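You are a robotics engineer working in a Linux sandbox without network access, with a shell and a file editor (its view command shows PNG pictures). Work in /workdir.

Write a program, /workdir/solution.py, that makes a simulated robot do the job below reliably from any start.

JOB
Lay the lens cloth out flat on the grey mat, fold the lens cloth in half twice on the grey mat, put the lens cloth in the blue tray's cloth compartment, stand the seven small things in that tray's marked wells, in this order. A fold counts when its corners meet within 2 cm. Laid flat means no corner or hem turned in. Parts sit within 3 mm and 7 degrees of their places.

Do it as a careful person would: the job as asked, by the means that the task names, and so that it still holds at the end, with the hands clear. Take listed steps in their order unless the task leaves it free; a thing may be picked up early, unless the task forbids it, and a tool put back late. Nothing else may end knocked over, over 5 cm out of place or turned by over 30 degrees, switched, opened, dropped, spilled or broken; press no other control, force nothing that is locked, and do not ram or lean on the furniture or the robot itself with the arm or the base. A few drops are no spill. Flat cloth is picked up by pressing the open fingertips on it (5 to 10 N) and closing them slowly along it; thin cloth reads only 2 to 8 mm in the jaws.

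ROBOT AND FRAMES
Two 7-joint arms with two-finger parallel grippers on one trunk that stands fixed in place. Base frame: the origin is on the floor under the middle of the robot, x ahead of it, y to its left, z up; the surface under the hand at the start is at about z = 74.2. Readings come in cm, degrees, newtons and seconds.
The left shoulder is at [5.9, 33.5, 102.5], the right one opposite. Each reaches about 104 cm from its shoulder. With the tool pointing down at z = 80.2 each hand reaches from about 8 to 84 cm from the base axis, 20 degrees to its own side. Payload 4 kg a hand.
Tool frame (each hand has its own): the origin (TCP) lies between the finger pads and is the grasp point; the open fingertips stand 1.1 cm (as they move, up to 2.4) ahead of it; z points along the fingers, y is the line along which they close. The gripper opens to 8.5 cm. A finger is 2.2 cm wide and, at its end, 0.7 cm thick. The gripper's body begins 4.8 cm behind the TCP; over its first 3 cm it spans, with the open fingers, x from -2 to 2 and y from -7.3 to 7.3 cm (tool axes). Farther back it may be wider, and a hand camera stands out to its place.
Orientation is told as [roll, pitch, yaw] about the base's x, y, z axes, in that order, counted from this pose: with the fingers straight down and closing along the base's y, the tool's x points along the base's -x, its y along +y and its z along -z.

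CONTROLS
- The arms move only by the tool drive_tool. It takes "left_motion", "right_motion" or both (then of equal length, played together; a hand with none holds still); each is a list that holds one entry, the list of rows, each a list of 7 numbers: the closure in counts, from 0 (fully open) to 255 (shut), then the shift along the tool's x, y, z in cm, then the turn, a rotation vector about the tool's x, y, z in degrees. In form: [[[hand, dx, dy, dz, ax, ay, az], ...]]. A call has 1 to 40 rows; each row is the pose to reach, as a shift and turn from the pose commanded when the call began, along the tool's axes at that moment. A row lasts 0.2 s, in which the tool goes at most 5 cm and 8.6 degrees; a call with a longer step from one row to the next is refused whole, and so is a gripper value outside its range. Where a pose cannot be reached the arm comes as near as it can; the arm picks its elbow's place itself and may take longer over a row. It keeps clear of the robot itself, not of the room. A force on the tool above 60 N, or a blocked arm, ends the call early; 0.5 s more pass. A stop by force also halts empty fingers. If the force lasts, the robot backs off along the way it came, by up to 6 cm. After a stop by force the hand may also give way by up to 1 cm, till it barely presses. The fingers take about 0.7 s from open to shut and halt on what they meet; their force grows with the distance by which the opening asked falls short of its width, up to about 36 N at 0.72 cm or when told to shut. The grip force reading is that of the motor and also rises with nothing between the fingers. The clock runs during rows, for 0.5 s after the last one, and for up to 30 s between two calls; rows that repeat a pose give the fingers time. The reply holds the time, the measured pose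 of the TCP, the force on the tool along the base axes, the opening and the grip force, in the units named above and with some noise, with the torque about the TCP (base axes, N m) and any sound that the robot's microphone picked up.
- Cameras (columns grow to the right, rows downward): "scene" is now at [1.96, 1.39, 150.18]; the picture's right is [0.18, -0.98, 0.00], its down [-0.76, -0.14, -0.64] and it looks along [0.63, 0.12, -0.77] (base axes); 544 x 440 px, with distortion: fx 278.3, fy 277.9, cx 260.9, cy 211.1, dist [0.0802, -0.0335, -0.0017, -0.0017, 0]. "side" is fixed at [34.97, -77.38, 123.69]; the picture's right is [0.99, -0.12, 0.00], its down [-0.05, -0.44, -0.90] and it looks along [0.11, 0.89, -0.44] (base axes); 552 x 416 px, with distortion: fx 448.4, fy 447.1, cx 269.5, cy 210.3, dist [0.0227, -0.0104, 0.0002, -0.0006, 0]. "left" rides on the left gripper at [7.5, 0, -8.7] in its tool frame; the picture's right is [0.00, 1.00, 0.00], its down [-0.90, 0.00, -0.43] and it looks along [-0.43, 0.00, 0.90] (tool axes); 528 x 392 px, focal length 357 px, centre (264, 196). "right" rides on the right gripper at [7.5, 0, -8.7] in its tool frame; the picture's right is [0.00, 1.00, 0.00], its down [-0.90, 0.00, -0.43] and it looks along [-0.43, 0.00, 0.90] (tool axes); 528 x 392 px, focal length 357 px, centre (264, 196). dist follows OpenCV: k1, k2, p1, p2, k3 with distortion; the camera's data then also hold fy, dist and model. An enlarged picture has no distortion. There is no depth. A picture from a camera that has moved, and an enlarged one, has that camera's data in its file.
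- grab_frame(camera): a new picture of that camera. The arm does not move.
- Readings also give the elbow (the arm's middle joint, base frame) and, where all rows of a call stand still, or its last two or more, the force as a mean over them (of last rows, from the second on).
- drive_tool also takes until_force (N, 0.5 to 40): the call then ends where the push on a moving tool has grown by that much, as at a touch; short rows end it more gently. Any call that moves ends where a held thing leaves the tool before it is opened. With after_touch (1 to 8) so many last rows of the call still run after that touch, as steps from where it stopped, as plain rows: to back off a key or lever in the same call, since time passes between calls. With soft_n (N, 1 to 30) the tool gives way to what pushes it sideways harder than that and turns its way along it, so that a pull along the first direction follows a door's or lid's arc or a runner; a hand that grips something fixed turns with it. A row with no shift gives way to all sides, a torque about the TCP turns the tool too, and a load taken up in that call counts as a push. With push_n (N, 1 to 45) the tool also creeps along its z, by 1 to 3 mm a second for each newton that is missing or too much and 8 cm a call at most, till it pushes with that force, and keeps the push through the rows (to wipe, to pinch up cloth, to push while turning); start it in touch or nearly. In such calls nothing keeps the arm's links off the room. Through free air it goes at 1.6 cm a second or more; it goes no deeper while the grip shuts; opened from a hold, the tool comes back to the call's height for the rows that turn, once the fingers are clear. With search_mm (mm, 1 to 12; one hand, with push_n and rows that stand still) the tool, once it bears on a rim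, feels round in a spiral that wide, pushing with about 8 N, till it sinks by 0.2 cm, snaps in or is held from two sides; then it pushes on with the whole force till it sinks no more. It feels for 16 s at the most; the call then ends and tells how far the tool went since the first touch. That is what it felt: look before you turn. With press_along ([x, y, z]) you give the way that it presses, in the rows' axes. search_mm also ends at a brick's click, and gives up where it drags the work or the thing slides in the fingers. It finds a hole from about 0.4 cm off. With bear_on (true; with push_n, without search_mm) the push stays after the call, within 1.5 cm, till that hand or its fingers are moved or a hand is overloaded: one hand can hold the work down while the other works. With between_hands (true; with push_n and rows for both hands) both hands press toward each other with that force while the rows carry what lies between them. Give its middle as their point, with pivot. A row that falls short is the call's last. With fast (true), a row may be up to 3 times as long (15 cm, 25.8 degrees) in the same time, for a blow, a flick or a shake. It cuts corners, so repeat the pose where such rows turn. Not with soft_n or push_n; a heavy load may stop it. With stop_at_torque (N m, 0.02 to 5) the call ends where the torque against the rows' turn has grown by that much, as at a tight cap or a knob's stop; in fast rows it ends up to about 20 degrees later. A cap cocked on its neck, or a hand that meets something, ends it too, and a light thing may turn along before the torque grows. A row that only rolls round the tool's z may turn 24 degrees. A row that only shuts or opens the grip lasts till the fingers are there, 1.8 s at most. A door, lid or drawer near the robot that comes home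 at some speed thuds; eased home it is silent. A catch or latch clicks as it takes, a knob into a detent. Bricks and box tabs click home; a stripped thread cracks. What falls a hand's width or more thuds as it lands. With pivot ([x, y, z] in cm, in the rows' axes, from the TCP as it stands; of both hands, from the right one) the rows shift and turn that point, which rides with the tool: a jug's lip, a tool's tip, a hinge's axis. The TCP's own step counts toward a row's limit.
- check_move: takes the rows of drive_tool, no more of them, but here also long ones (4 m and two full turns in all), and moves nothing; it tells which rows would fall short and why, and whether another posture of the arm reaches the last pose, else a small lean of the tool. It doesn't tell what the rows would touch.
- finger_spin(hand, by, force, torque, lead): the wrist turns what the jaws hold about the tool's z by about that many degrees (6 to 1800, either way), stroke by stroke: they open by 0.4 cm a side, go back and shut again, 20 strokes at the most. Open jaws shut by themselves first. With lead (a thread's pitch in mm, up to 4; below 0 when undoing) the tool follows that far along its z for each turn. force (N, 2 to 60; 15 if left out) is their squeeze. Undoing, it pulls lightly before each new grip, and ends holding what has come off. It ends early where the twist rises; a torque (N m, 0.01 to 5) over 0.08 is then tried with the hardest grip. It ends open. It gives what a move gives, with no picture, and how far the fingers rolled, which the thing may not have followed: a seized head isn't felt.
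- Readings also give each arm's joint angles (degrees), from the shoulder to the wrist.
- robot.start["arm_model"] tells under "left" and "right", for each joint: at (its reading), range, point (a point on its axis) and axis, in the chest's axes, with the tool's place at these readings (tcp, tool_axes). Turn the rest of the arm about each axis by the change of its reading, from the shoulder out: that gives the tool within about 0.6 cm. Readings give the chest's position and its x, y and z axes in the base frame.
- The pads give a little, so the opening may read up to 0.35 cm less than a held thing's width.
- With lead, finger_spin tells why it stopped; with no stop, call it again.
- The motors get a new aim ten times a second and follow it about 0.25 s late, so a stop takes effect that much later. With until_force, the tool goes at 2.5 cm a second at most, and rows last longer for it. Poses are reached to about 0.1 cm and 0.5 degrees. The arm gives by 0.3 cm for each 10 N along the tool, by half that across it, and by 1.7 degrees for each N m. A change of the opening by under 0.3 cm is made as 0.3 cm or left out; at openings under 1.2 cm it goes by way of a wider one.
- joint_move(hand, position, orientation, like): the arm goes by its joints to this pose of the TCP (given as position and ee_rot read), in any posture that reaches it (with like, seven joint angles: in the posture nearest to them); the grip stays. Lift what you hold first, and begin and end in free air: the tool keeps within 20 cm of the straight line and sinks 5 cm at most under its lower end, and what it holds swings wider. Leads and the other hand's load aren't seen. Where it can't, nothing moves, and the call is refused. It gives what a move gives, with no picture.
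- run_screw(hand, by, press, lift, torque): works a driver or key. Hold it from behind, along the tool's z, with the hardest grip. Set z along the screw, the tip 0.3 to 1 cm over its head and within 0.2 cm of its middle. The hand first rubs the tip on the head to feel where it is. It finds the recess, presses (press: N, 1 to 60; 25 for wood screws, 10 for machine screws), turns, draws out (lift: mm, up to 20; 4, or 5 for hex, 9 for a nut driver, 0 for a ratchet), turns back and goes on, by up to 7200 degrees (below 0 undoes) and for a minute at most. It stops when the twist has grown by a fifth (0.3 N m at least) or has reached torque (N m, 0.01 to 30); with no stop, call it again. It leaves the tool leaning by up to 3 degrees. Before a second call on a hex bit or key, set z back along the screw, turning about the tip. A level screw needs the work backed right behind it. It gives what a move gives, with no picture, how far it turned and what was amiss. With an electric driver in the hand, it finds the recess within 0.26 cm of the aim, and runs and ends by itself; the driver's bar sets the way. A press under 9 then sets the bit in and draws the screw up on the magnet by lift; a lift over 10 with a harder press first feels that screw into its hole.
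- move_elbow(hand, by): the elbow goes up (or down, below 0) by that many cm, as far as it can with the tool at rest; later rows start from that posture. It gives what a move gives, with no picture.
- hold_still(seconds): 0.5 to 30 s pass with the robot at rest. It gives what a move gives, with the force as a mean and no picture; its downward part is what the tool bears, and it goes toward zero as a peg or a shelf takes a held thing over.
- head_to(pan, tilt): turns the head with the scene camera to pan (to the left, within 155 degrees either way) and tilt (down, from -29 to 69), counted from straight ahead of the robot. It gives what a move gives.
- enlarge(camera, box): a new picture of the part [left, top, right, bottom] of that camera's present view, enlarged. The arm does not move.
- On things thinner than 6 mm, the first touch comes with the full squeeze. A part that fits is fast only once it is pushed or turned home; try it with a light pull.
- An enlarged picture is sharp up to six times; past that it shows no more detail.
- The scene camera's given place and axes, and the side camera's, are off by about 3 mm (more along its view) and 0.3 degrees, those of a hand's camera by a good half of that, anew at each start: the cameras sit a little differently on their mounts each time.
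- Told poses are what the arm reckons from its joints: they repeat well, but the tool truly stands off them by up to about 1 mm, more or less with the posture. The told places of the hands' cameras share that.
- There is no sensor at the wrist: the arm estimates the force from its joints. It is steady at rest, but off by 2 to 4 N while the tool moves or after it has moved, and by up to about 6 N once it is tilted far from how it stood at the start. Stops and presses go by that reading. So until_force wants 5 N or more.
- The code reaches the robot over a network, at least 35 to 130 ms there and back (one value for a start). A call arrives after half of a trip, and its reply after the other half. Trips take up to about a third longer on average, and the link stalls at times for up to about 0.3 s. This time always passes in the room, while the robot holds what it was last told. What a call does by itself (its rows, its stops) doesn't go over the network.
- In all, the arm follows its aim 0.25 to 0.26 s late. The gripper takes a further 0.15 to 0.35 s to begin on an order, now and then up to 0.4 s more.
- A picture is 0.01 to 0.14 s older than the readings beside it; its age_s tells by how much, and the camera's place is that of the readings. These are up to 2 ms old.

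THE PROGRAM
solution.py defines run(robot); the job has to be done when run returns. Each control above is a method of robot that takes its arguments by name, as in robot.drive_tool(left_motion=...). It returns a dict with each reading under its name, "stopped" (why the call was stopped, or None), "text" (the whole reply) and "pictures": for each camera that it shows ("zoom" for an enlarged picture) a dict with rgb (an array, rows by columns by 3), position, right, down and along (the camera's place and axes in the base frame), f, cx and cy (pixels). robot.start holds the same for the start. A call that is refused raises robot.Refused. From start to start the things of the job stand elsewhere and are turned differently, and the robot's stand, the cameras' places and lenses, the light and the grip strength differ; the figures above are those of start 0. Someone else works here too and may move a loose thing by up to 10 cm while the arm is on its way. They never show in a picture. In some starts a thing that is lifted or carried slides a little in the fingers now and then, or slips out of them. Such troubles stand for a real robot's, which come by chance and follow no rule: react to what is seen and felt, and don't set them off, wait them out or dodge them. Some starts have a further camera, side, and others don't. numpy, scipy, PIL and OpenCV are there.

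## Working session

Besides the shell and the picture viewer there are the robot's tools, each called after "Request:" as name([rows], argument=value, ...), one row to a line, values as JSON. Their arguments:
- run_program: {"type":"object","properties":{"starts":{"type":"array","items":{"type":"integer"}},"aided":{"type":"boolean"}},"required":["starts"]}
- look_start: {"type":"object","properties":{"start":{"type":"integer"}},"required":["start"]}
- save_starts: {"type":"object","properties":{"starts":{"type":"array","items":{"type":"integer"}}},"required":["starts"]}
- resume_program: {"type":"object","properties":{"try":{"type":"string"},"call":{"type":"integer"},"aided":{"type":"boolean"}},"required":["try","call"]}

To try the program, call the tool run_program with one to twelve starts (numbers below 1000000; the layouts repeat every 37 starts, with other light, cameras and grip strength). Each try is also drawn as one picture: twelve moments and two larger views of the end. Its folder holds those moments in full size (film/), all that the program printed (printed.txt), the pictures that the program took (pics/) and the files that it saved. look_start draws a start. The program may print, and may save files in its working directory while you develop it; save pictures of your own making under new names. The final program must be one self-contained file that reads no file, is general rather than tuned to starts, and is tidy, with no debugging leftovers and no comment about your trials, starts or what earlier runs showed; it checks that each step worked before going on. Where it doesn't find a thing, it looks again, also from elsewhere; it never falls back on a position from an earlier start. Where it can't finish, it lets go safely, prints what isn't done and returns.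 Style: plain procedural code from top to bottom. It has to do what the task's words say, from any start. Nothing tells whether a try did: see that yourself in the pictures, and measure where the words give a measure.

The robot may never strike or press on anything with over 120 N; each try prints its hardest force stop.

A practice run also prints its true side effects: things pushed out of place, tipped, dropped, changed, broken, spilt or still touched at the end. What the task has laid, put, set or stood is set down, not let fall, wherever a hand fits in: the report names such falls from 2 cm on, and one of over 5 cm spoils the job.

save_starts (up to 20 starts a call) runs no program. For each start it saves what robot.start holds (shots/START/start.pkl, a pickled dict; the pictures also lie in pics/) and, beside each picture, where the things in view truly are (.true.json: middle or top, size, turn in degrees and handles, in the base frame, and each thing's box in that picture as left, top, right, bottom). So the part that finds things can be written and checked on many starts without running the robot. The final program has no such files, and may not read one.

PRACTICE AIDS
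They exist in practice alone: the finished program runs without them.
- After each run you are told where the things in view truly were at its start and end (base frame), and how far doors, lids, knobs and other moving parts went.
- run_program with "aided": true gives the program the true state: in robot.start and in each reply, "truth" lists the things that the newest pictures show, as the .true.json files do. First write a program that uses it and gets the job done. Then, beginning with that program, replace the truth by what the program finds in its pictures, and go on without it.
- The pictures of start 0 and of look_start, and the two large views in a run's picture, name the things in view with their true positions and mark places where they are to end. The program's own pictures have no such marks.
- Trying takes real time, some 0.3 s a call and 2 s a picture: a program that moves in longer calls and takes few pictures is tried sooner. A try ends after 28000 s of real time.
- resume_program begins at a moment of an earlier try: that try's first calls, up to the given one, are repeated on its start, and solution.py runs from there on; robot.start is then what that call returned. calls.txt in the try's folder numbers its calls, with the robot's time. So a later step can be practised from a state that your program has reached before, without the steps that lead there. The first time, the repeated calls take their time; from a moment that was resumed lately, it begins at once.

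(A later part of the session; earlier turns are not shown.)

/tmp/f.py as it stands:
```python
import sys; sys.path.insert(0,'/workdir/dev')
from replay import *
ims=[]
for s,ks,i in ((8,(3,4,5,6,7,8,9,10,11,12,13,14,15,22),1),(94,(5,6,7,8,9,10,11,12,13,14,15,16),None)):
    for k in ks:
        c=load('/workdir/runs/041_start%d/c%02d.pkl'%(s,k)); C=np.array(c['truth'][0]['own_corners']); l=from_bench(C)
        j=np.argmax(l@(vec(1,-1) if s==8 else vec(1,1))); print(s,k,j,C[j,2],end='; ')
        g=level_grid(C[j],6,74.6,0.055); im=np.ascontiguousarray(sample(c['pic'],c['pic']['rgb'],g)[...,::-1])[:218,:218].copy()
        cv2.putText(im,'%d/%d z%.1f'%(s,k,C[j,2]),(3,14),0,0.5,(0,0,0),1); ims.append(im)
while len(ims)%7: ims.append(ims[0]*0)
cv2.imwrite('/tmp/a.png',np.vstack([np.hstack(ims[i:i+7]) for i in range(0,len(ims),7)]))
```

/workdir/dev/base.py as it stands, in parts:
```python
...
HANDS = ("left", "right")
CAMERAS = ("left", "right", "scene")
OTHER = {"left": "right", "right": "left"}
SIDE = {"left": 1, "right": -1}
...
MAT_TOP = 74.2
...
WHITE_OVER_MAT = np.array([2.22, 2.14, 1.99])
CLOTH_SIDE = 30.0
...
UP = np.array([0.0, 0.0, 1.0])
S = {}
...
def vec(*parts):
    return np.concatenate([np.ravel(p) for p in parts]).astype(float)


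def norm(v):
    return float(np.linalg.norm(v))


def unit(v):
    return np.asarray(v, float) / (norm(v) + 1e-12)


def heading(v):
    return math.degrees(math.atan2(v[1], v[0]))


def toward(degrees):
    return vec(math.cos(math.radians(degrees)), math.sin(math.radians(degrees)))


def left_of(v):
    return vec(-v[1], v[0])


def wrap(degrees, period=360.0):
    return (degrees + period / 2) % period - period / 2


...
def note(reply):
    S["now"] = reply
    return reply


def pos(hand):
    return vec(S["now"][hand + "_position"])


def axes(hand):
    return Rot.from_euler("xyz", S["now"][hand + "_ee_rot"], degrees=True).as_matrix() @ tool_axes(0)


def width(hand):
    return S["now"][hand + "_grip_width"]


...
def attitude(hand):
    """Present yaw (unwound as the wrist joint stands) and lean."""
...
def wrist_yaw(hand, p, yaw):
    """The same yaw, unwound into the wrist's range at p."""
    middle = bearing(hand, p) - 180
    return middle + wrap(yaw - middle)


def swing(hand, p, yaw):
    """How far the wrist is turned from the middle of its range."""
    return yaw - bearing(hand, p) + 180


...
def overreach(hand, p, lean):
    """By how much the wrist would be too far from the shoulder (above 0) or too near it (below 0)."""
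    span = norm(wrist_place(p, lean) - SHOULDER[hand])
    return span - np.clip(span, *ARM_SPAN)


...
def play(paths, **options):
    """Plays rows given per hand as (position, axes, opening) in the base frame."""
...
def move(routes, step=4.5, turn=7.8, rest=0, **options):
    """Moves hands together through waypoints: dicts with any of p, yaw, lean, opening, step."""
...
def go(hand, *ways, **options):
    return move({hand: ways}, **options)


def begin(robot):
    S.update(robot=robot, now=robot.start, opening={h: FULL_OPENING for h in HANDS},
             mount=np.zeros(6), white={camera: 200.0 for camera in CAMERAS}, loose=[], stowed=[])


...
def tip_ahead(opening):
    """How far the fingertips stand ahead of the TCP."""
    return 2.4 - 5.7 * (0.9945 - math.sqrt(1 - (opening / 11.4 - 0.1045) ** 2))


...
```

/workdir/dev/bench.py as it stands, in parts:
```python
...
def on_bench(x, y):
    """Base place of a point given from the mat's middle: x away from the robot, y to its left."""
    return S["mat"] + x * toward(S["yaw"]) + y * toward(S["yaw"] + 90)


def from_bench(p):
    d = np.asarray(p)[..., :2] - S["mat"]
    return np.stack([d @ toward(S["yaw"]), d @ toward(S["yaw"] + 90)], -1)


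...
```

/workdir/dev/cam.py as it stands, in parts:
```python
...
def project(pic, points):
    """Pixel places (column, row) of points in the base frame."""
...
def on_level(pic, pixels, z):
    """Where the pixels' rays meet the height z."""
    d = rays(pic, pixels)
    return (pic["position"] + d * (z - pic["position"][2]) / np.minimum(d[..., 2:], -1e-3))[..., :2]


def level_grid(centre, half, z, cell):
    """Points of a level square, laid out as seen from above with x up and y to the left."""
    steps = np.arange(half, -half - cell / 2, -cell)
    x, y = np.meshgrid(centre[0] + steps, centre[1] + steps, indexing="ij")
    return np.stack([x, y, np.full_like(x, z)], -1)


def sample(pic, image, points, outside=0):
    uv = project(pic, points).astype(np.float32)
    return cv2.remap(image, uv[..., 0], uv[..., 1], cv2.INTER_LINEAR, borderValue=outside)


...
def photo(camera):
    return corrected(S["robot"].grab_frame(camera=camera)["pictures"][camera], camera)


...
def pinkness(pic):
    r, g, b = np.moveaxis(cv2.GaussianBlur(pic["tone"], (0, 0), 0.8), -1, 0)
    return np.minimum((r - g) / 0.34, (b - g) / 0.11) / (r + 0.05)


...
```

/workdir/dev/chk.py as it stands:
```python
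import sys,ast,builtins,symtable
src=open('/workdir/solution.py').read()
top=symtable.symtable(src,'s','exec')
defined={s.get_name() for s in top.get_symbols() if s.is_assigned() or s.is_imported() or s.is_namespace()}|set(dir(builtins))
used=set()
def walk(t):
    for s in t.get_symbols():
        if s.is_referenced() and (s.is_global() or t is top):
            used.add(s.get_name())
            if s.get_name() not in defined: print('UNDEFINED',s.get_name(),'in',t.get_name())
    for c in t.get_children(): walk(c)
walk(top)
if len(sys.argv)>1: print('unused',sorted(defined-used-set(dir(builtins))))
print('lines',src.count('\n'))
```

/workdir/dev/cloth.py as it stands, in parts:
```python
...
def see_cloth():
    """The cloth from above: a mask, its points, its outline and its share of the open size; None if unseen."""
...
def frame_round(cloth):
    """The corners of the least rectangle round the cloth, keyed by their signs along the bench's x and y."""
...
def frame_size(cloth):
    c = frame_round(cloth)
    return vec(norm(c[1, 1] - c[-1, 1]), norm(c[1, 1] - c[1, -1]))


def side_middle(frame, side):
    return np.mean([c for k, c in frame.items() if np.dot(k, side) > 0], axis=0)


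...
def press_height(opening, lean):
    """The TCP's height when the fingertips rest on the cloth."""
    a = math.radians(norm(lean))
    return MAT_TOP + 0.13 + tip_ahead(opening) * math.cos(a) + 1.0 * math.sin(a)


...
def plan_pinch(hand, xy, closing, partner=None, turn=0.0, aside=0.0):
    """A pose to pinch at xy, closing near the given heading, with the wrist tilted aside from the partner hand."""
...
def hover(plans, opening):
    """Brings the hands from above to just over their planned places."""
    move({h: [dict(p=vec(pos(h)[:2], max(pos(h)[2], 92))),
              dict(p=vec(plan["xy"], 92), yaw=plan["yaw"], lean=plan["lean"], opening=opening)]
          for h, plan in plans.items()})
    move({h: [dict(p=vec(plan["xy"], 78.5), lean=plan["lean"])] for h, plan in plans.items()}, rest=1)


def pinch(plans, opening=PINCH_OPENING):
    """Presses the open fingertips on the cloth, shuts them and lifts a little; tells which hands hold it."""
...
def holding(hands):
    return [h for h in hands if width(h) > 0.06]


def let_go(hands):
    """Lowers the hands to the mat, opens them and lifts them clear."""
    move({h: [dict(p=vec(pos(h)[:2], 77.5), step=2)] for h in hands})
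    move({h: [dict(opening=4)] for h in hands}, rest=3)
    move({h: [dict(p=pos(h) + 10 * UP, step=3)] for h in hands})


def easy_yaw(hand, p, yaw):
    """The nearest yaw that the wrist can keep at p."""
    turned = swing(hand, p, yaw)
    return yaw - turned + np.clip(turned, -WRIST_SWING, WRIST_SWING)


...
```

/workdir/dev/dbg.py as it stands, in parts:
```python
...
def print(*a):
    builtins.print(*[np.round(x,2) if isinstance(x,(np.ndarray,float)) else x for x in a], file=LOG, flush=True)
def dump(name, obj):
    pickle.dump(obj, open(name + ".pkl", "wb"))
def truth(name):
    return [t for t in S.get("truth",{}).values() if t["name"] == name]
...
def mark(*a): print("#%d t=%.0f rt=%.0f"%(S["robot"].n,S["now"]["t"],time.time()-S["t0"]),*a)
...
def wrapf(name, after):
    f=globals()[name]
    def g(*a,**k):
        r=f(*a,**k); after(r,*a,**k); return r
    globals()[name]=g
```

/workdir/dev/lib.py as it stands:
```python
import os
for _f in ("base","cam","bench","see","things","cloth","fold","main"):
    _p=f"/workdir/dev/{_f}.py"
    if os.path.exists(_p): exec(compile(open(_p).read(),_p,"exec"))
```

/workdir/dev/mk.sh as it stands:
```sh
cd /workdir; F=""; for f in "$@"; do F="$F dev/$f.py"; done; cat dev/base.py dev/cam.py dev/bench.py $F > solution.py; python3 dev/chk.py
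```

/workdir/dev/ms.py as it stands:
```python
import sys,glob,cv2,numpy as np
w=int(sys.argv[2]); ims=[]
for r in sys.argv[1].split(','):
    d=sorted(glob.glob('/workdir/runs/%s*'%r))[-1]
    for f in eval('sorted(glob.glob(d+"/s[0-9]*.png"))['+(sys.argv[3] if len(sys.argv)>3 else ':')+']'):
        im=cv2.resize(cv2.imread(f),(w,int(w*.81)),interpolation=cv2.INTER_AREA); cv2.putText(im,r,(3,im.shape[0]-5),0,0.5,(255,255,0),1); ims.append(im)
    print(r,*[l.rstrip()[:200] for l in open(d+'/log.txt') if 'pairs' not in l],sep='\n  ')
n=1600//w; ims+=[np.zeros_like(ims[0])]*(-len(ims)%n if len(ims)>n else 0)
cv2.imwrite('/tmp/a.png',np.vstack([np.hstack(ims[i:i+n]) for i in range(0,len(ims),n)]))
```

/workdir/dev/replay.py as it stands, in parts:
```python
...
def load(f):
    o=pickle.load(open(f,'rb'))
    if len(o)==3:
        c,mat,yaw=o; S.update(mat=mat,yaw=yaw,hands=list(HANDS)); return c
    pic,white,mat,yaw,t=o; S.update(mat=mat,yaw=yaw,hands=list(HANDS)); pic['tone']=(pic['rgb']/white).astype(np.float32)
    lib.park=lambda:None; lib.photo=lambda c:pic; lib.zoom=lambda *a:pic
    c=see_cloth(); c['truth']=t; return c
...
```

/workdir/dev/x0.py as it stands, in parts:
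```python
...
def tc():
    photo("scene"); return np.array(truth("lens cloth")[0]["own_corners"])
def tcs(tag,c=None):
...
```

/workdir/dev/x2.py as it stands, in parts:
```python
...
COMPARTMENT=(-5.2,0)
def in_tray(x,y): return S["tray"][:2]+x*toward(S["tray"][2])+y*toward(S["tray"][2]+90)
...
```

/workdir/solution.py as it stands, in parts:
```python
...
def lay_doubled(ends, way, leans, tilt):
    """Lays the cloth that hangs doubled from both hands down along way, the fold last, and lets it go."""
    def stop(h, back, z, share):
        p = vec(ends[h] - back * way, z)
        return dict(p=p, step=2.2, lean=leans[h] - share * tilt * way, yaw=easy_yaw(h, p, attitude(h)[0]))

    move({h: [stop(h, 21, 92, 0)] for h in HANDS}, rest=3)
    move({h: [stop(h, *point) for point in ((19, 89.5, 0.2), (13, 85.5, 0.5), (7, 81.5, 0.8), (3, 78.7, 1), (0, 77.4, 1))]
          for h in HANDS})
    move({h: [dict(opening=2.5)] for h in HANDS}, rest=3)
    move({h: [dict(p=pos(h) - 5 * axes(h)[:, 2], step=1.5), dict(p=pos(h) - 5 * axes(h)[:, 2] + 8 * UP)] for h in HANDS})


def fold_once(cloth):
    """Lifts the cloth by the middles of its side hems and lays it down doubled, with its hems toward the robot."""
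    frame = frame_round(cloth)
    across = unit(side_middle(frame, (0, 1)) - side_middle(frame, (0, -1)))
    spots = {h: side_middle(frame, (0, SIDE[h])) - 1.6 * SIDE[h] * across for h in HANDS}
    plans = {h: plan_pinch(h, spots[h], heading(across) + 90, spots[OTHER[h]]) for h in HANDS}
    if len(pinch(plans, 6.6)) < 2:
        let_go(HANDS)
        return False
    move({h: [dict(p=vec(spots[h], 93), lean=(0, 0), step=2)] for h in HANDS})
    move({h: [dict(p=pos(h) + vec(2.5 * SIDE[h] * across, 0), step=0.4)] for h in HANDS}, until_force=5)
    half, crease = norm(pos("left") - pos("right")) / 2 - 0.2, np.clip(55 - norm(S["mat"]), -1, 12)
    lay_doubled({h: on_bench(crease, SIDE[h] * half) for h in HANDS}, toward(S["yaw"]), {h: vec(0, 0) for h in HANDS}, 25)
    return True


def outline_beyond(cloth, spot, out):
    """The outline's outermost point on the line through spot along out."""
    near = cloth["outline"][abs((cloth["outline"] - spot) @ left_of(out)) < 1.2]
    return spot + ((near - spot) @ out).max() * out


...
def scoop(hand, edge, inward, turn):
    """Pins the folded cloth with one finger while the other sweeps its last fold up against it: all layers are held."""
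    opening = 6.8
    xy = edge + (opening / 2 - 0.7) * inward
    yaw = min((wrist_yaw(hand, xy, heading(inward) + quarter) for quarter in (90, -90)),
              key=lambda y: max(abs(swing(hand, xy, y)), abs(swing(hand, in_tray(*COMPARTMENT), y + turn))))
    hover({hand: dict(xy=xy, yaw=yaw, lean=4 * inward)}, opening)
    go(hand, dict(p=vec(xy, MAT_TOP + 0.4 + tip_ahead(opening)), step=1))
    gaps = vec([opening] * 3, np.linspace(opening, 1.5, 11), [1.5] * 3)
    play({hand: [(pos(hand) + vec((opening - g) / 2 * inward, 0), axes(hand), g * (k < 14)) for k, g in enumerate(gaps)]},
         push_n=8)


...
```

```bash
cd /workdir; for d in runs/065*; do echo $d; grep -v "^    #" $d/log.txt | awk '{k=$1" "$2" "$3; if(k==p) printf " | %s %s/%s %s%s", $4,$7,($13=="err"?$14:$13), ($0~/short|blocked|force|itself/?"STOP":""),""; else printf "\n%s", substr($0,1,110); p=k}'; echo; done
```

```text
runs/065_start0

#20 t=53 rt=64 bench [51.47  9.55] 0.07
   0 15 15 low l err 0.2 lean [-15.   0.] r err 0.1 lean [15. -0.] apart 17.1  | high 0.1/0.1  | end 0.0/0.1 
   0 15 25 low l err 0.1 lean [-25.  -0.] r err 0.1 lean [15.  0.] apart 18.6  | high 0.1/0.1  | end 0.2/0.0 
   0 25 5 low l err 0.1 lean [-5. -0.] r err 0.1 lean [25.  0.] apart 17.2  | high 0.1/0.0  | end 0.1/0.1 
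   20 20 10 low l err 0.1 lean [-9. -3.] r err 0.1 lean [19.  7.] apart 17.2  | high 0.1/0.1  | end 0.2/0.1 
   35 20 10 low l err 0.1 lean [-8. -6.] r err 0.1 lean [16. 11.] apart 17.1  | high 0.1/0.2  | end 0.0/0.1 
   55 15 15 low l err 0.1 lean [ -9. -13.] r err 0.1 lean [ 8. 12.] apart 17.3  | high 0.1/0.1  | end 0.0/0.1 
runs/065_start11

#20 t=54 rt=63 bench [ 46.5  -10.54] -0.12
   0 15 15 low l err 0.1 lean [-15.   0.] r err 0.1 lean [15. -0.] apart 17.2  | high 0.1/0.0  | end 0.0/0.0 
   0 15 25 low l err 0.1 lean [-24.  -1.] r err 0.0 lean [15.  0.] apart 18.3  | high 0.1/0.1  | end 0.2/0.1 
   0 25 5 low l err 0.1 lean [-5.  0.] r err 0.1 lean [25.  0.] apart 17.2  | high 0.1/0.1  | end 0.1/0.0 
   20 20 10 low l err 0.1 lean [-10.  -4.] r err 0.1 lean [19.  7.] apart 17.4  | high 0.1/0.1  | end 0.1/0.0 
   35 20 10 low l err 0.1 lean [-8. -6.] r err 0.1 lean [16. 12.] apart 17.2  | high 0.1/0.1  | end 0.1/0.2 
   55 15 15 low l err 0.2 lean [ -9. -12.] r err 0.1 lean [ 9. 12.] apart 17.2  | high 0.2/0.2  | end 0.1/0.3 
runs/065_start13

#20 t=59 rt=70 bench [ 51.4  -25.53] -0.15
   0 15 15 low l err 0.1 lean [ -7. -10.] r err 0.1 lean [15.  0.] apart 16.1  | high 0.2/0.1  | end 0.1/0.1 
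   0 15 25 low l err 0.1 lean [-12. -16.] r err 0.1 lean [15.  0.] apart 17.0  | high 0.2/0.1  | end 0.1/0.1 
   0 25 5 low l err 0.1 lean [-1. -5.] r err 0.1 lean [20. -2.] apart 16.1  | high 0.1/0.1  | end 0.1/0.0 
   20 20 10 low l err 0.0 lean [-5. -9.] r err 0.1 lean [18.  7.] apart 16.8  | high 0.1/0.1  | end 0.1/0.1 
   35 20 10 low l err 0.1 lean [-5. -9.] r err 0.1 lean [17. 11.] apart 17.1  | high 0.1/0.1  | end 0.1/0.1 
   55 15 15 low l err 0.2 lean [ -8. -12.] r err 0.0 lean [ 9. 13.] apart 17.1  | high 0.1/0.1  | end 0.1/0.1 
runs/065_start16

#20 t=52 rt=63 bench [41.38  4.48] -0.0
   0 15 15 low l err 0.0 lean [-15.   0.] r err 0.0 lean [15.  0.] apart 17.2  | high 0.1/0.1  | end 0.2/0.1 
   0 15 25 low l err 0.1 lean [-25.   0.] r err 0.1 lean [15.  0.] apart 18.6  | high 0.1/0.2  | end 0.1/0.1 
   0 25 5 low l err 0.1 lean [-5. -0.] r err 0.1 lean [25.  0.] apart 17.2  | high 0.1/0.0  | end 0.1/0.0 
   20 20 10 low l err 0.1 lean [-9. -4.] r err 0.2 lean [19.  7.] apart 17.1  | high 0.1/0.2  | end 0.0/0.1 
   35 20 10 low l err 0.1 lean [-8. -6.] r err 0.1 lean [16. 11.] apart 17.3  | high 0.1/0.1  | end 0.1/0.1 
   55 15 15 low l err 0.1 lean [ -9. -12.] r err 0.1 lean [ 9. 12.] apart 17.2  | high 0.1/0.1  | end 0.2/0.1 
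runs/065_start18

#20 t=56 rt=67 bench [ 41.65 -10.42] -0.15
   0 15 15 low l err 0.1 lean [-15.   0.] r err 0.1 lean [15.  0.] apart 17.2  | high 0.1/0.1  | end 0.0/0.1 
   0 15 25 low l err 0.1 lean [-24.  -1.] r err 0.1 lean [15. -0.] apart 18.3  | high 0.2/0.1  | end 0.2/0.1 
   0 25 5 low l err 0.1 lean [-5. -0.] r err 0.0 lean [25. -0.] apart 17.2  | high 0.1/0.1  | end 0.1/0.1 
   20 20 10 low l err 0.1 lean [-9. -3.] r err 0.1 lean [19.  7.] apart 17.2  | high 0.1/0.1  | end 0.1/0.1 
   35 20 10 low l err 0.1 lean [-8. -6.] r err 0.1 lean [16. 12.] apart 17.2  | high 0.1/0.1  | end 0.2/0.1 
   55 15 15 low l err 0.1 lean [ -9. -12.] r err 0.1 lean [ 9. 12.] apart 17.1  | high 0.1/0.1  | end 0.2/0.1 
runs/065_start6

#20 t=60 rt=69 bench [ 61.63 -15.48] -0.03
   0 15 15 low l err 0.1 lean [-8. -6.] r err 0.0 lean [15. -0.] apart 16.3  | high 0.1/0.1  | end 0.1/0.1 
   0 15 25 low l err 0.1 lean [-12. -12.] r err 0.1 lean [15. -0.] apart 17.0  | high 0.1/0.1  | end 0.1/0.1 
   0 25 5 low l err 0.0 lean [-4. -1.] r err 0.1 lean [25. -0.] apart 17.0  | high 0.1/0.1  | end 0.1/0.1 
   20 20 10 low l err 0.2 lean [-3. -9.] r err 0.1 lean [19.  7.] apart 16.7  | high 0.1/0.1  | end 0.1/0.1 
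   35 20 10 low l err 0.1 lean [ -2. -10.] r err 0.1 lean [16. 11.] apart 16.9  | high 0.1/0.1  | end 0.1/0.1 
   55 15 15 low l err 0.1 lean [ -8. -13.] r err 0.0 lean [ 9. 13.] apart 17.2  | high 0.0/0.1  | end 0.1/0.0 
runs/065_start7

#20 t=57 rt=67 bench [ 56.37 -10.5 ] 0.23
   0 15 15 low l err 0.1 lean [-15.   0.] r err 0.1 lean [15. -0.] apart 17.3  | high 0.1/0.1  | end 0.1/0.0 
   0 15 25 low l err 0.1 lean [-22.  -3.] r err 0.0 lean [15. -0.] apart 18.1  | high 0.1/0.0  | end 0.1/0.1 
   0 25 5 low l err 0.1 lean [-5.  0.] r err 0.1 lean [25.  0.] apart 17.1  | high 0.1/0.1  | end 0.2/0.1 
   20 20 10 low l err 0.1 lean [-9. -3.] r err 0.1 lean [19.  7.] apart 17.3  | high 0.1/0.1  | end 0.2/0.2 
   35 20 10 low l err 0.1 lean [-8. -6.] r err 0.1 lean [16. 12.] apart 17.1  | high 0.0/0.0  | end 0.1/0.1 
   55 15 15 low l err 0.1 lean [ -9. -12.] r err 0.1 lean [ 8. 12.] apart 17.1  | high 0.1/0.1  | end 0.0/0.1 
```

```bash
cd /workdir; cat > /tmp/hem.py <<'E'
exec(open('/workdir/dev/lib.py').read())
import pickle,glob
rows=[]
for d in sorted(glob.glob('/workdir/runs/041_start*')):
    r=[]
    for f in ('L01','L02'):
        try: pic,white,spot,out,T,order=pickle.load(open(d+'/'+f+'.pkl','rb'))
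        except Exception: continue
        pic["tone"]=(pic["rgb"]/white).astype(np.float32)
        depth=np.arange(-2,5,0.04); along=np.arange(-16.5,16.5,0.045)
        g=vec(spot,74.4)+np.concatenate([-depth[:,None,None]*out+along[None,:,None]*left_of(out),np.zeros((len(depth),len(along),1))],-1)
        L=np.log(sample(pic,pic["tone"].sum(-1),g)+0.02); L=L-cv2.GaussianBlur(L,(0,0),8)
        im=np.clip(128+L*900,0,255).astype(np.uint8); im=cv2.cvtColor(im,8)
        c=np.array(T[0]["own_corners"])[order]
        for k,q in enumerate(c):
            p=on_level(pic,project(pic,q[None]),74.4)[0]-spot; cv2.circle(im,(int((p@left_of(out)+16.5)/0.045),int((-p@out+2)/0.04)),4,((0,255,0),(0,0,255))[k%2],1)
        cv2.putText(im,d[-7:],(300,170),0,0.5,(0,255,255),1); r.append(im)
    if len(r)==2: rows.append(np.hstack(r))
cv2.imwrite('/tmp/a.png',np.vstack(rows))
E
python3 /tmp/hem.py
```

```text
(no output)
```

View /tmp/a.png

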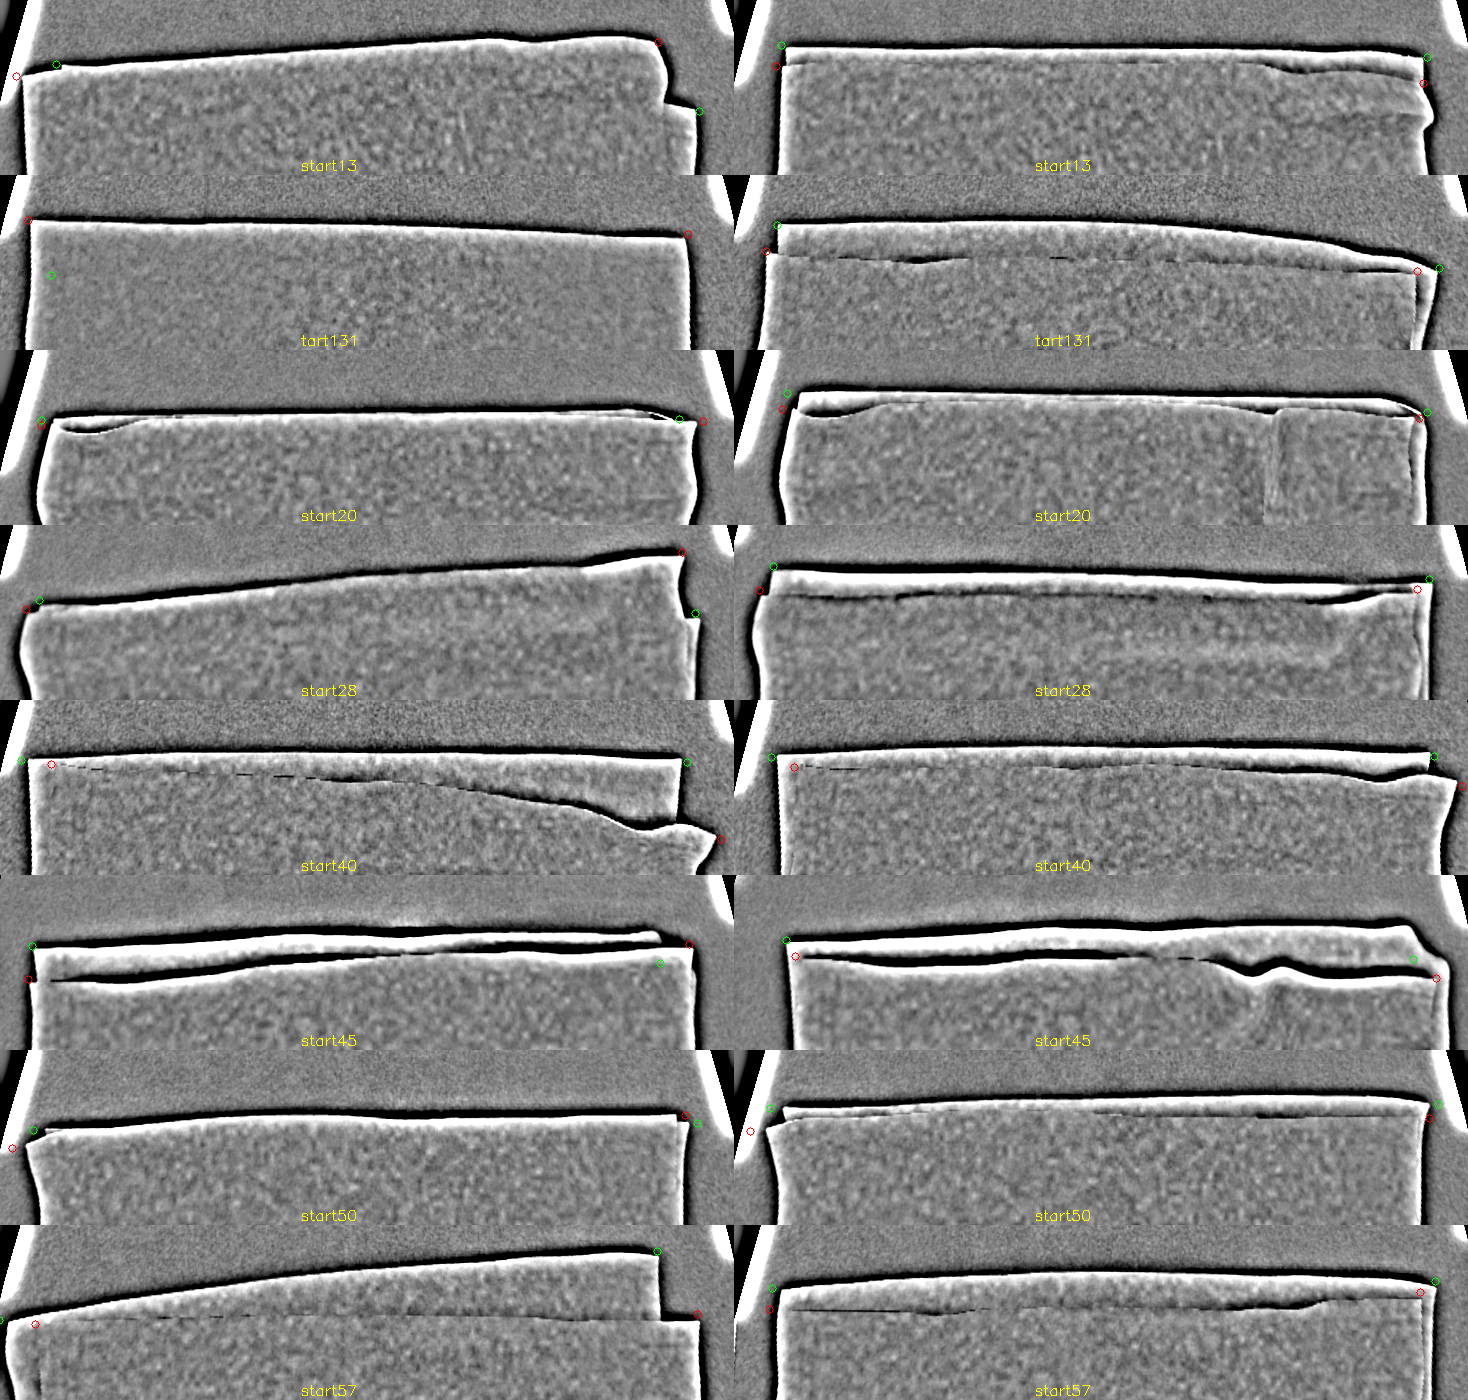

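```bash
cd /workdir; cp dev/fold.py dev/fold_060.py; cat > dev/fold.py <<'E'


# ---------------------------------------------------------------- the cloth: folding it

FOLD_OPENING = 6.6


def outline_beyond(cloth, spot, out):
    """The outline's outermost point on the line through spot along out."""
    near = cloth["outline"][abs((cloth["outline"] - spot) @ left_of(out)) < 1.2]
    return spot + ((near - spot) @ out).max() * out


def edge_of(cloth, side):
    """The middle of one side of the outline (a sign along the bench's x or y), and the way out of it."""
    frame = frame_round(cloth)
    out = unit(side_middle(frame, vec(side)) - side_middle(frame, -vec(side)))
    tips = [cloth["outline"][np.argmax(cloth["outline"] @ (out + sign * left_of(out)))] for sign in (1, -1)]
    return outline_beyond(cloth, np.mean(tips, axis=0), out), out


def has_size(cloth, deep, wide):
    """Whether the cloth fills a rectangle of about that size along the bench's x and y."""
    if cloth is None:
        return False
    more = frame_size(cloth) - (deep, wide)
    return -1.6 < more.min() and more.max() < 2.4 and cloth["share"] * CLOTH_SIDE ** 2 > 0.88 * deep * wide


def lay_doubled(ends, way, leans, tilt):
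    """Lays the cloth that hangs doubled from both hands down along way, the fold last, and lets it go."""
    def stop(h, back, z, share):
        p = vec(ends[h] - back * way, z)
        return dict(p=p, step=2.2, lean=leans[h] - share * tilt * way, yaw=easy_yaw(h, p, attitude(h)[0]))

    move({h: [stop(h, 20, 92, 0)] for h in HANDS}, rest=3)
    move({h: [stop(h, *point) for point in ((19, 89.5, 0.2), (13, 85.5, 0.5), (7, 81.5, 0.8), (3, 78.7, 1), (0, 77.4, 1))]
          for h in HANDS})
    move({h: [dict(opening=3.0)] for h in HANDS}, rest=3)
    move({h: [dict(p=pos(h) - 5 * axes(h)[:, 2], step=1.5), dict(p=pos(h) - 5 * axes(h)[:, 2] + 8 * UP)] for h in HANDS})


def fold_once(cloth):
    """Lifts the cloth by the middles of its side hems and lays it down doubled, with its hems toward the robot."""
    edges = {h: edge_of(cloth, (0, SIDE[h])) for h in HANDS}
    spots = {h: edge - 1.5 * out for h, (edge, out) in edges.items()}
    across = unit(spots["left"] - spots["right"])
    plans = {h: plan_pinch(h, spots[h], heading(across) + 90, spots[OTHER[h]]) for h in HANDS}
    if len(pinch(plans, FOLD_OPENING)) < 2:
        return let_go(HANDS)
    move({h: [dict(p=vec(spots[h], 92), lean=(0, 0), step=2)] for h in HANDS})
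    move({h: [dict(p=pos(h) + vec(2.5 * SIDE[h] * across, 0), step=0.4)] for h in HANDS}, until_force=5)
    half = norm(pos("left") - pos("right")) / 2 - 0.2
    x, y = np.clip(51 - S["mat"][0], -2.0, 12), np.clip(-S["mat"][1] / 4, -1.0, 2.5)
    lay_doubled({h: on_bench(x, y + SIDE[h] * half) for h in HANDS}, toward(S["yaw"]), {h: vec(0, 0) for h in HANDS}, 25)


def edge_plan(hand, spot, inward, pitch):
    """The pose that sets the outer corners of both fingertips on spot, leaning inward by as much of pitch as is in reach."""
    def plan(degrees):
        a = math.radians(degrees)
        p = vec(spot + (1.05 * math.cos(a) - tip_ahead(FOLD_OPENING) * math.sin(a)) * inward, press_height(FOLD_OPENING, degrees))
        return dict(p=p, xy=p[:2], yaw=wrist_yaw(hand, p, heading(inward)), lean=degrees * inward, pitch=degrees)

    return min(map(plan, range(-4, 31)), key=lambda q: abs(q["pitch"] - pitch) + 9 * abs(overreach(hand, q["p"], q["lean"])))


def stand_over(hand, plan, height):
    go(hand, dict(p=plan["p"] + height * UP, yaw=plan["yaw"], lean=plan["lean"], step=2), rest=1)


def darkest_line(dark):
    """Per column, the row of the smooth line that gathers most of dark; and how far it stands out from other lines."""
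    ahead, behind = dark.copy(), dark.copy()
    for k in range(1, dark.shape[1]):
        ahead[:, k] += ndimage.maximum_filter1d(ahead[:, k - 1], 7)
        behind[:, -1 - k] += ndimage.maximum_filter1d(behind[:, -k], 7)
    through = ahead + behind - dark
    return through.argmax(0), (through.max() / dark.shape[1]) / (1.5 * np.median(abs(dark)))


def see_hems(hand, hem, inward):
    """Looks into the doubled cloth's open side; gives, for both fingertips, the outline's place and the upper hem's depth."""
    along, depth = np.arange(-6, 6, 0.05) + 0.025, np.arange(-2.5, 2.5, 0.03)
    line = np.c_[hem + along[:, None] * left_of(inward), np.full(len(along), MAT_TOP + 0.15)]
    pic = zoom(hand, photo(hand), [line[[0, -1]] + vec(d * inward, 0) for d in (-2, 4)])
    outline = depth[np.argmax(sample(pic, pinkness(pic), line + depth[:, None, None] * vec(inward, 0)) > 0.5, axis=0)]
    line += ndimage.gaussian_filter1d(outline, 5, mode="nearest")[:, None] * vec(inward, 0)
    light = np.log(sample(pic, pic["tone"].sum(-1), line + (depth[:, None, None] + 2.65) * vec(inward, 0)) + 0.02)
    dark = ndimage.gaussian_filter1d(light.reshape(len(depth), -1, 10).mean(-1), 1.3, axis=0, order=2, mode="nearest")
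    rows, strength = darkest_line(dark[4:110])
    return line[[47, 192], :2], (depth[rows[[4, 19]] + 4] + 2.65) * (strength > 2.2)


def bare_lower_hem(hand, hem, inward):
    """Rakes the upper hem's middle back till the lower one shows by a strip; gives the pose to pinch both, or None."""
    for _ in range(6):
        stand_over(hand, edge_plan(hand, hem + 1.5 * inward, inward, 15), 5)
        ends, margins = see_hems(hand, hem, inward)
        hem, inward = ends.mean(0), left_of(unit(ends[0] - ends[1]))
        if margins.min() > 0.55 and margins.max() < 1.7:
            return edge_plan(hand, hem + 0.25 * inward, inward, 15)
        shift = np.clip(1.05 - margins.mean(), -2, 1) if margins.max() > 1.7 else 0.95 - margins.min()
        stand_over(hand, edge_plan(hand, hem + (margins.max() + 1.0) * inward, inward, 15), 1.2)
        go(hand, dict(p=pos(hand) - 3 * UP, step=0.4), until_force=5)
        go(hand, dict(p=pos(hand) + vec(shift * inward, 0), step=0.5), rest=1)
        go(hand, dict(p=pos(hand) + 2 * UP, step=1))
    return None


def press_and_shut(hand, plan):
    go(hand, dict(p=plan["p"] + 1.5 * UP, yaw=plan["yaw"], lean=plan["lean"], step=2), dict(p=plan["p"] + 0.15 * UP, step=1), rest=1)
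    play({hand: [(pos(hand), axes(hand), g) for g in (FOLD_OPENING,) * 4 + (0,)]}, push_n=8)
    go(hand, dict(p=pos(hand) + 0.3 * UP, step=1))


def fold_again(cloth):
    """Lifts the doubled cloth by the middles of its hems and of its fold and lays it down in four, toward the tray."""
    (hem, out), (crease, beyond) = edge_of(cloth, (-1, 0)), edge_of(cloth, (1, 0))
    hover({"right": edge_plan("right", hem, -out, 15)}, FOLD_OPENING)
    plans = {"right": bare_lower_hem("right", hem, -out)}
    if plans["right"] is None:
        return
    press_and_shut("right", plans["right"])
    plans["left"] = edge_plan("left", crease - 0.6 * beyond, -beyond, 18)
    plans["left"]["p"][2] += 0.2
    hover({"left": plans["left"]}, FOLD_OPENING)
    press_and_shut("left", plans["left"])
    spots, leans = {h: pos(h)[:2] for h in HANDS}, {h: plans[h]["lean"] for h in HANDS}
    move({h: [dict(p=vec(spots[h], 81), lean=leans[h], step=1.2)] for h in HANDS}, rest=1)
    if len(holding(HANDS)) < 2:
        return let_go(HANDS)
    move({h: [dict(p=vec(spots[h], 92), lean=leans[h], step=2)] for h in HANDS})
    way = toward(S["yaw"] - 90)
    shift = (5 - (spots["right"] - S["mat"]) @ way) * way
    lay_doubled({h: spots[h] + shift for h in HANDS}, way, leans, 15)


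def scoop(hand, edge, inward):
    """Pins the folded cloth with one finger while the other sweeps its last fold up against it: all layers are held."""
    opening = 6.8
    xy = edge + (opening / 2 - 0.7) * inward
    yaw = min((wrist_yaw(hand, xy, heading(inward) + quarter) for quarter in (90, -90)), key=lambda y: abs(swing(hand, xy, y)))
    hover({hand: dict(xy=xy, yaw=yaw, lean=4 * inward)}, opening)
    go(hand, dict(p=vec(xy, MAT_TOP + 0.4 + tip_ahead(opening)), step=1))
    gaps = vec([opening] * 3, np.linspace(opening, 1.5, 11), [1.5] * 3)
    play({hand: [(pos(hand) + vec((opening - g) / 2 * inward, 0), axes(hand), g * (k < 14)) for k, g in enumerate(gaps)]},
         push_n=8)


def carry_to_tray(cloth):
    """Takes the folded cloth by its last fold, trails it over the tray's wall and lays it in the compartment."""
    hand, (edge, out), way = "right", edge_of(cloth, (0, -1)), toward(S["tray"][2] - 90)
    scoop(hand, edge - 2.2 * left_of(out), -out)
    yaw = attitude(hand)[0] + wrap(heading(way) - heading(out))
    go(hand, dict(p=vec(pos(hand)[:2] + 2 * out, 80), lean=-10 * out, step=1.5), rest=1)
    if not holding([hand]):
        return let_go([hand])
    goal = in_tray(*COMPARTMENT) - 2.2 * left_of(way)
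    path = ((-15, 83, 10), (-7, 83, 10), (-1, 81, 10), (3.8, 78.8, 15))
    go(hand, *[dict(p=vec(goal + s * way, z), yaw=yaw, lean=-lean * way, step=1.5) for s, z, lean in path], turn=5)
    go(hand, dict(opening=4), rest=3)
    go(hand, dict(p=pos(hand) - 4 * axes(hand)[:, 2], step=1.5), dict(p=pos(hand) + 10 * UP))
E
cat > dev/dfold.py <<'E'
def tc():
    photo("scene"); return np.array(truth("lens cloth")[0]["own_corners"])
def tcs(tag,c=None):
    c=tc() if c is None else c; l=from_bench(c); o=S["order"]; l0=l[o[0]]
    mark(tag,l0.round(1),np.c_[l-l0,c[:,2]][o].round(1).tolist(),"P",norm(l[o[0]]-l[o[1]]),norm(l[o[2]]-l[o[3]]),"XY",round(max(norm(a-b) for a in l for b in l),2),"top",truth("lens cloth")[0]["top_z"])
def flat_order():
    """B right, T right, B left, T left"""
    l=from_bench(tc()); m=l.mean(0)
    S["order"]=[int(np.flatnonzero(((l[:,0]>m[0])==a)&((l[:,1]>m[1])==b))[0]) for b in (False,True) for a in (True,False)]
def keepim(tag,pic):
    S["ns"]=S.get("ns",0)+1; im=pic["rgb"][...,::-1].copy(); T=truth("lens cloth")
    if T and "order" in S:
        for k,q in enumerate(project(pic,np.array(T[0]["own_corners"])[S["order"]])): cv2.circle(im,tuple(q.round().astype(int).tolist()),3,((0,255,0),(0,255,255),(255,255,0),(255,0,0))[k],1)
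    cv2.putText(im,"%d %s"%(S["ns"],tag),(3,18),0,0.6,(0,255,255),2); cv2.imwrite("s%02d.png"%S["ns"],im)
_zoom=zoom
def zoom(camera,pic,points):
    S["z"]=_zoom(camera,pic,points); return S["z"]
_dl=darkest_line
def darkest_line(d):
    r=_dl(d); S["strength"]=r[1]; return r
def _hems(r,hand,hem,inward):
    print("   hems",from_bench(r[0]).round(2).tolist(),r[1],"strength",S["strength"]); keepim("hem %s"%r[1].round(2),S["z"])
    dump("H%02d"%S["ns"],({k:v for k,v in S["z"].items() if k!="tone"},S["white"][hand],hem,inward))
wrapf("see_hems",_hems)
wrapf("press_and_shut",lambda r,h,p:print("   shut",h,"w",width(h),"pitch",p["pitch"],"lean",attitude(h)[1].round(),"err",(pos(h)-p["p"]).round(1)))
wrapf("scoop",lambda r,h,*a:print("   scoop w",width(h)))
_ld=lay_doubled
def lay_doubled(ends,*a):
    tcs("  hung"); print("      w",[width(h) for h in HANDS],round(norm(pos("left")-pos("right")),1)); _ld(ends,*a)
def folds(cloth):
    flat_order(); tcs("FLAT"); keepim("flat",cloth["pic"])
    fold_once(cloth); cloth=see_cloth(); tcs("FOLD1 %s %s"%(has_size(cloth,15,30),frame_size(cloth).round(1))); keepim("fold1",cloth["pic"]); dump("F1",({k:v for k,v in cloth["pic"].items() if k!="tone"},S["white"]["scene"],S["mat"],S["yaw"],truth("lens cloth"),S["order"]))
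    fold_again(cloth); cloth=see_cloth(); tcs("FOLD2 %s %s"%(has_size(cloth,15,15),frame_size(cloth).round(1))); keepim("fold2",cloth["pic"]); dump("F2",({k:v for k,v in cloth["pic"].items() if k!="tone"},S["white"]["scene"],S["mat"],S["yaw"],truth("lens cloth"),S["order"]))
    if max(frame_size(cloth))>20: return
    carry_to_tray(cloth); cloth=see_cloth(); tcs("TRAY %s"%frame_size(cloth).round(1)); keepim("tray",cloth["pic"])
E
cat > dev/e46.py <<'E'
def run(robot):
    begin(robot); note(S["robot"].hold_still(seconds=0.5)); pic=photo("scene"); m=truth("grey mat")[0]
    S.update(mat=vec(m["top"][:2]),yaw=m["yaw"]+90.0,hands=list(HANDS),opening={h:width(h) for h in HANDS})
    S["tray"]=vec(on_bench(-1.5,-32),S["yaw"])
    g=level_grid(S["mat"],18,MAT_TOP,0.5); t=sample(pic,pic["rgb"].astype(np.float32),g).reshape(-1,3); t=t[t[:,0]<1.1*t[:,1]]
    for c in CAMERAS+("side",): S["white"][c]=np.median(t,0)*WHITE_OVER_MAT
    folds(see_cloth())
E
sh dev/mk.sh see cloth fold dbg dfold e46
```

```text
lines 1357
```

Request:
resume_program(try="041_start40", call=101, aided=true)

```text
start 40: the program ran to its end; ended at 362 s after 73 calls; force stops 0; side effects: none; picture: runs/066_start40/film.png
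truly, at the start (base frame, cm): lens cloth middle [67.0, 28.2, 75.9], its own corners [[61.4, 36.9, 74.1], [68.5, 30.5, 74.1], [72.9, 15.4, 74.1], [63.7, 25.0, 76.2]], 20% lying open; grey mat top [51.5, -5.5, 74.2], turned -90.0 degrees; blue tray's cloth compartment top [44.8, -37.5, 74.4], turned -90.0 degrees; air blower middle [49.9, 32.1, 79.2], turned -85.0 degrees; lens fluid bottle middle [42.6, 27.9, 78.6], turned -23.0 degrees; swab tube middle [37.2, 18.6, 78.5], turned -102.0 degrees; pen torch middle [35.2, 23.0, 78.1], turned -118.0 degrees; lens brush middle [44.2, 23.0, 78.4], turned -74.0 degrees; cover glass box middle [48.1, 17.1, 76.5], turned -14.0 degrees; cover glass box middle [37.0, 38.6, 76.5], turned 97.0 degrees
truly, at the end (base frame, cm): lens cloth middle [45.5, -36.3, 75.4], its own corners [[40.2, -29.1, 74.5], [43.2, -28.5, 74.5], [40.7, -26.9, 77.8], [37.0, -32.3, 74.5]], 27% lying open; grey mat top [51.5, -5.5, 74.2], turned -90.0 degrees; blue tray's cloth compartment top [44.8, -37.5, 74.4], turned -90.0 degrees; air blower middle [49.9, 32.1, 79.2], turned -85.0 degrees; lens fluid bottle middle [42.6, 27.9, 78.6], turned -23.0 degrees; swab tube middle [37.2, 18.6, 78.5], turned -102.0 degrees; pen torch middle [35.2, 23.0, 78.1], turned -118.0 degrees; lens brush middle [44.2, 23.0, 78.4], turned -74.0 degrees; cover glass box middle [48.1, 17.1, 76.5], turned -14.0 degrees; cover glass box middle [37.0, 38.6, 76.5], turned 97.0 degrees; lens care tray middle [50.0, -37.5, 75.7], turned -90.0 degrees
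```

```bash
cd /workdir; python3 dev/ms.py 066 400
```

```text
066
  #7 t=232 rt=7 FLAT [ 15.  -15.1] [[0.0, 0.0, 74.3], [-29.7, -0.8, 74.3], [-0.5, 29.0, 76.1], [-29.6, 29.1, 74.3]] P 29.71 29.1 XY 41.72 top 76.1
  #15 t=250 rt=65   hung [ -0.3 -15. ] [[0.0, 0.0, 77.7], [-0.2, -0.9, 77.8], [3.3, 28.4, 78.4], [2.0, 28.5, 77.9]] P 0.92 1.3 XY 29.51 top 92.1
        w [0.25, 0.21] 27.3
  #23 t=265 rt=119 FOLD1 True [14.9 30.2] [-13.3 -13.4] [[0.0, 0.0, 74.3], [0.2, -0.9, 74.3], [0.3, 29.5, 74.3], [-0.1, 28.8, 74.3]] P 0.92 0.81 XY 30.4 top 76.7
     hems [[-13.34, -2.53], [-13.43, 4.72]] [0.36 0.27] strength 17.553362
     hems [[-13.33, -2.53], [-13.43, 4.72]] [0.57 0.54] strength 39.86152
     hems [[-13.33, -2.53], [-13.43, 4.72]] [0.72 0.69] strength 31.828403
     shut right w 0.87 pitch 15 lean [15.  0.] err [0.1 0.  0.6]
     shut left w 0.44 pitch 18 lean [-18.  -1.] err [-0.1 -0.2  0.4]
  #53 t=313 rt=275   hung [-7.3  1.3] [[0.0, 0.0, 74.9], [-2.9, -2.1, 76.5], [-3.1, 3.0, 74.3], [-5.3, -0.3, 78.1]] P 3.58 3.97 XY 5.31 top 91.7
        w [0.25, 0.84] 12.5
  #61 t=332 rt=332 FOLD2 False [16.2 18.3] [-3.4  8.9] [[0.0, 0.0, 76.1], [-6.1, 0.1, 74.3], [-2.2, 2.9, 74.3], [-9.0, -1.1, 74.3]] P 6.1 7.89 XY 9.07 top 78.0
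     scoop w 0.68
  #73 t=362 rt=437 TRAY [17.8 16.5] [ -8.3 -23. ] [[0.0, 0.0, 74.5], [-3.0, -0.6, 74.5], [-2.5, 1.6, 77.8], [-6.2, -3.8, 74.5]] P 3.06 6.55 XY 7.27 top 77.8
```

View /tmp/a.png

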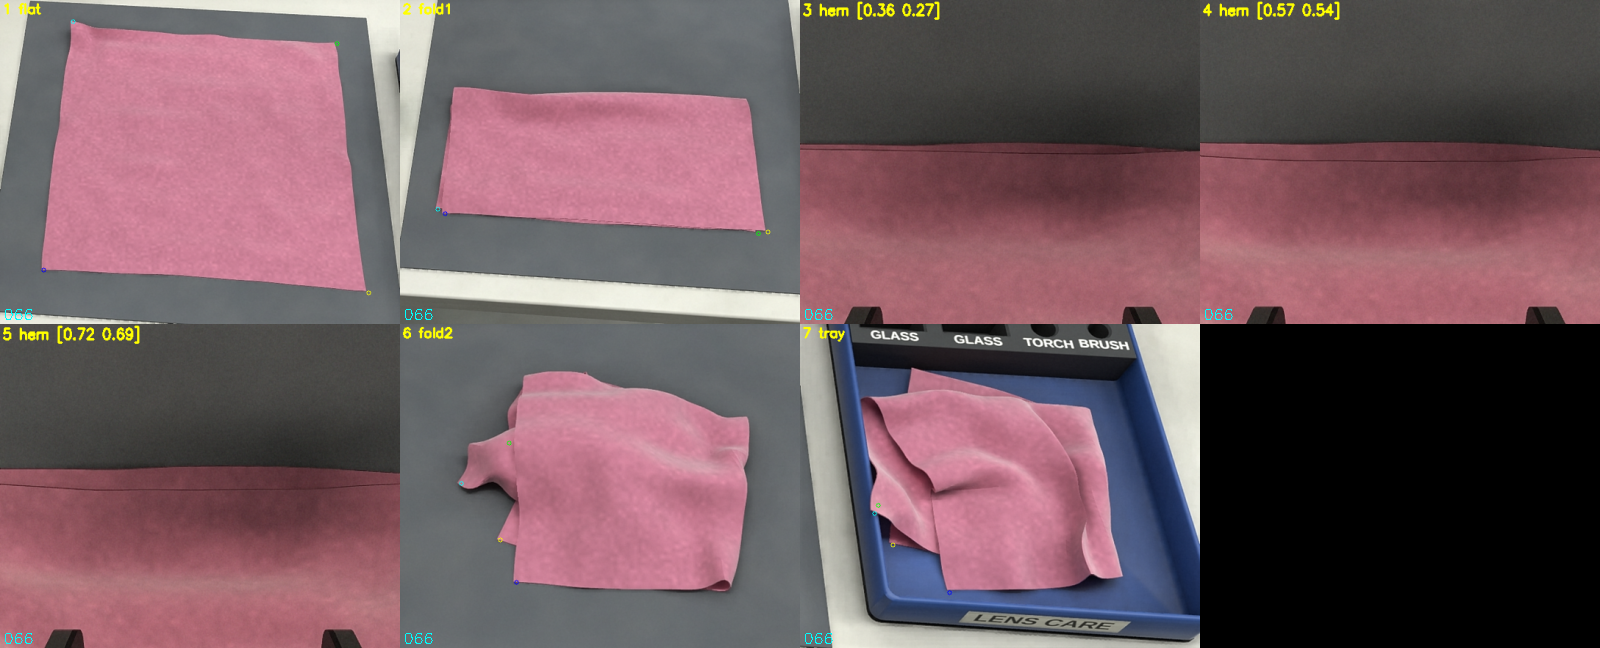

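```bash
cd /workdir; python3 - <<'E'
s=open('dev/fold.py').read()
s=s.replace('''        stand_over(hand, edge_plan(hand, hem + 1.5 * inward, inward, 15), 5)''','''        stand_over(hand, edge_plan(hand, hem + 1.5 * inward, inward, 22), 5)''')
s=s.replace('''        if margins.min() > 0.55 and margins.max() < 1.7:
            return edge_plan(hand, hem + 0.25 * inward, inward, 15)
        shift = np.clip(1.05 - margins.mean(), -2, 1) if margins.max() > 1.7 else 0.95 - margins.min()
        stand_over(hand, edge_plan(hand, hem + (margins.max() + 1.0) * inward, inward, 15), 1.2)
''','''        if margins.min() > 1.15 and margins.mean() < 1.9:
            return edge_plan(hand, hem + 0.25 * inward, inward, 22)
        shift = 1.5 - margins.mean() + (0.3 if margins.mean() < 1.9 else -0.3)
        stand_over(hand, edge_plan(hand, hem + (margins.max() + 1.0) * inward, inward, 0), 1.2)
''')
s=s.replace('hover({"right": edge_plan("right", hem, -out, 15)}','hover({"right": edge_plan("right", hem, -out, 22)}')
open('dev/fold.py','w').write(s)
s=open('dev/dfold.py').read()
s=s.replace('''"err",(pos(h)-p["p"]).round(1)))''','''"err",(pos(h)-p["p"]).round(1)) or tcs("  shut"))
_ps=press_and_shut
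def press_and_shut(h,p):
    if h=="left": q=photo("left"); keepim("left view",q); dump("G%02d"%S["ns"],({k:v for k,v in q.items() if k!="tone"},S["white"][h],pos("right"),truth("lens cloth"),S["order"]))
    _ps(h,p)''')
s=s.replace('''    fold_once(cloth); cloth=see_cloth();''','''    fold_once(cloth); folds2()
def folds2():
    cloth=see_cloth();''')
open('dev/dfold.py','w').write(s)
s=open('dev/e46.py').read()
s=s.replace("folds(see_cloth())",'c=tc(); l=from_bench(c); S["order"]=list(np.argsort(l[:,1])[[1,0,3,2]]); folds2()')
open('dev/e47.py','w').write(s)
E
sh dev/mk.sh see cloth fold dbg dfold e47; sed -n 120,126p runs/066_start40/calls.txt
```

```text
lines 1363
120 261.2 s drive_tool
121 264.8 s drive_tool
122 264.8 s grab_frame
123 264.9 s enlarge
124 265.0 s grab_frame
125 273.5 s drive_tool
126 274.9 s drive_tool
```

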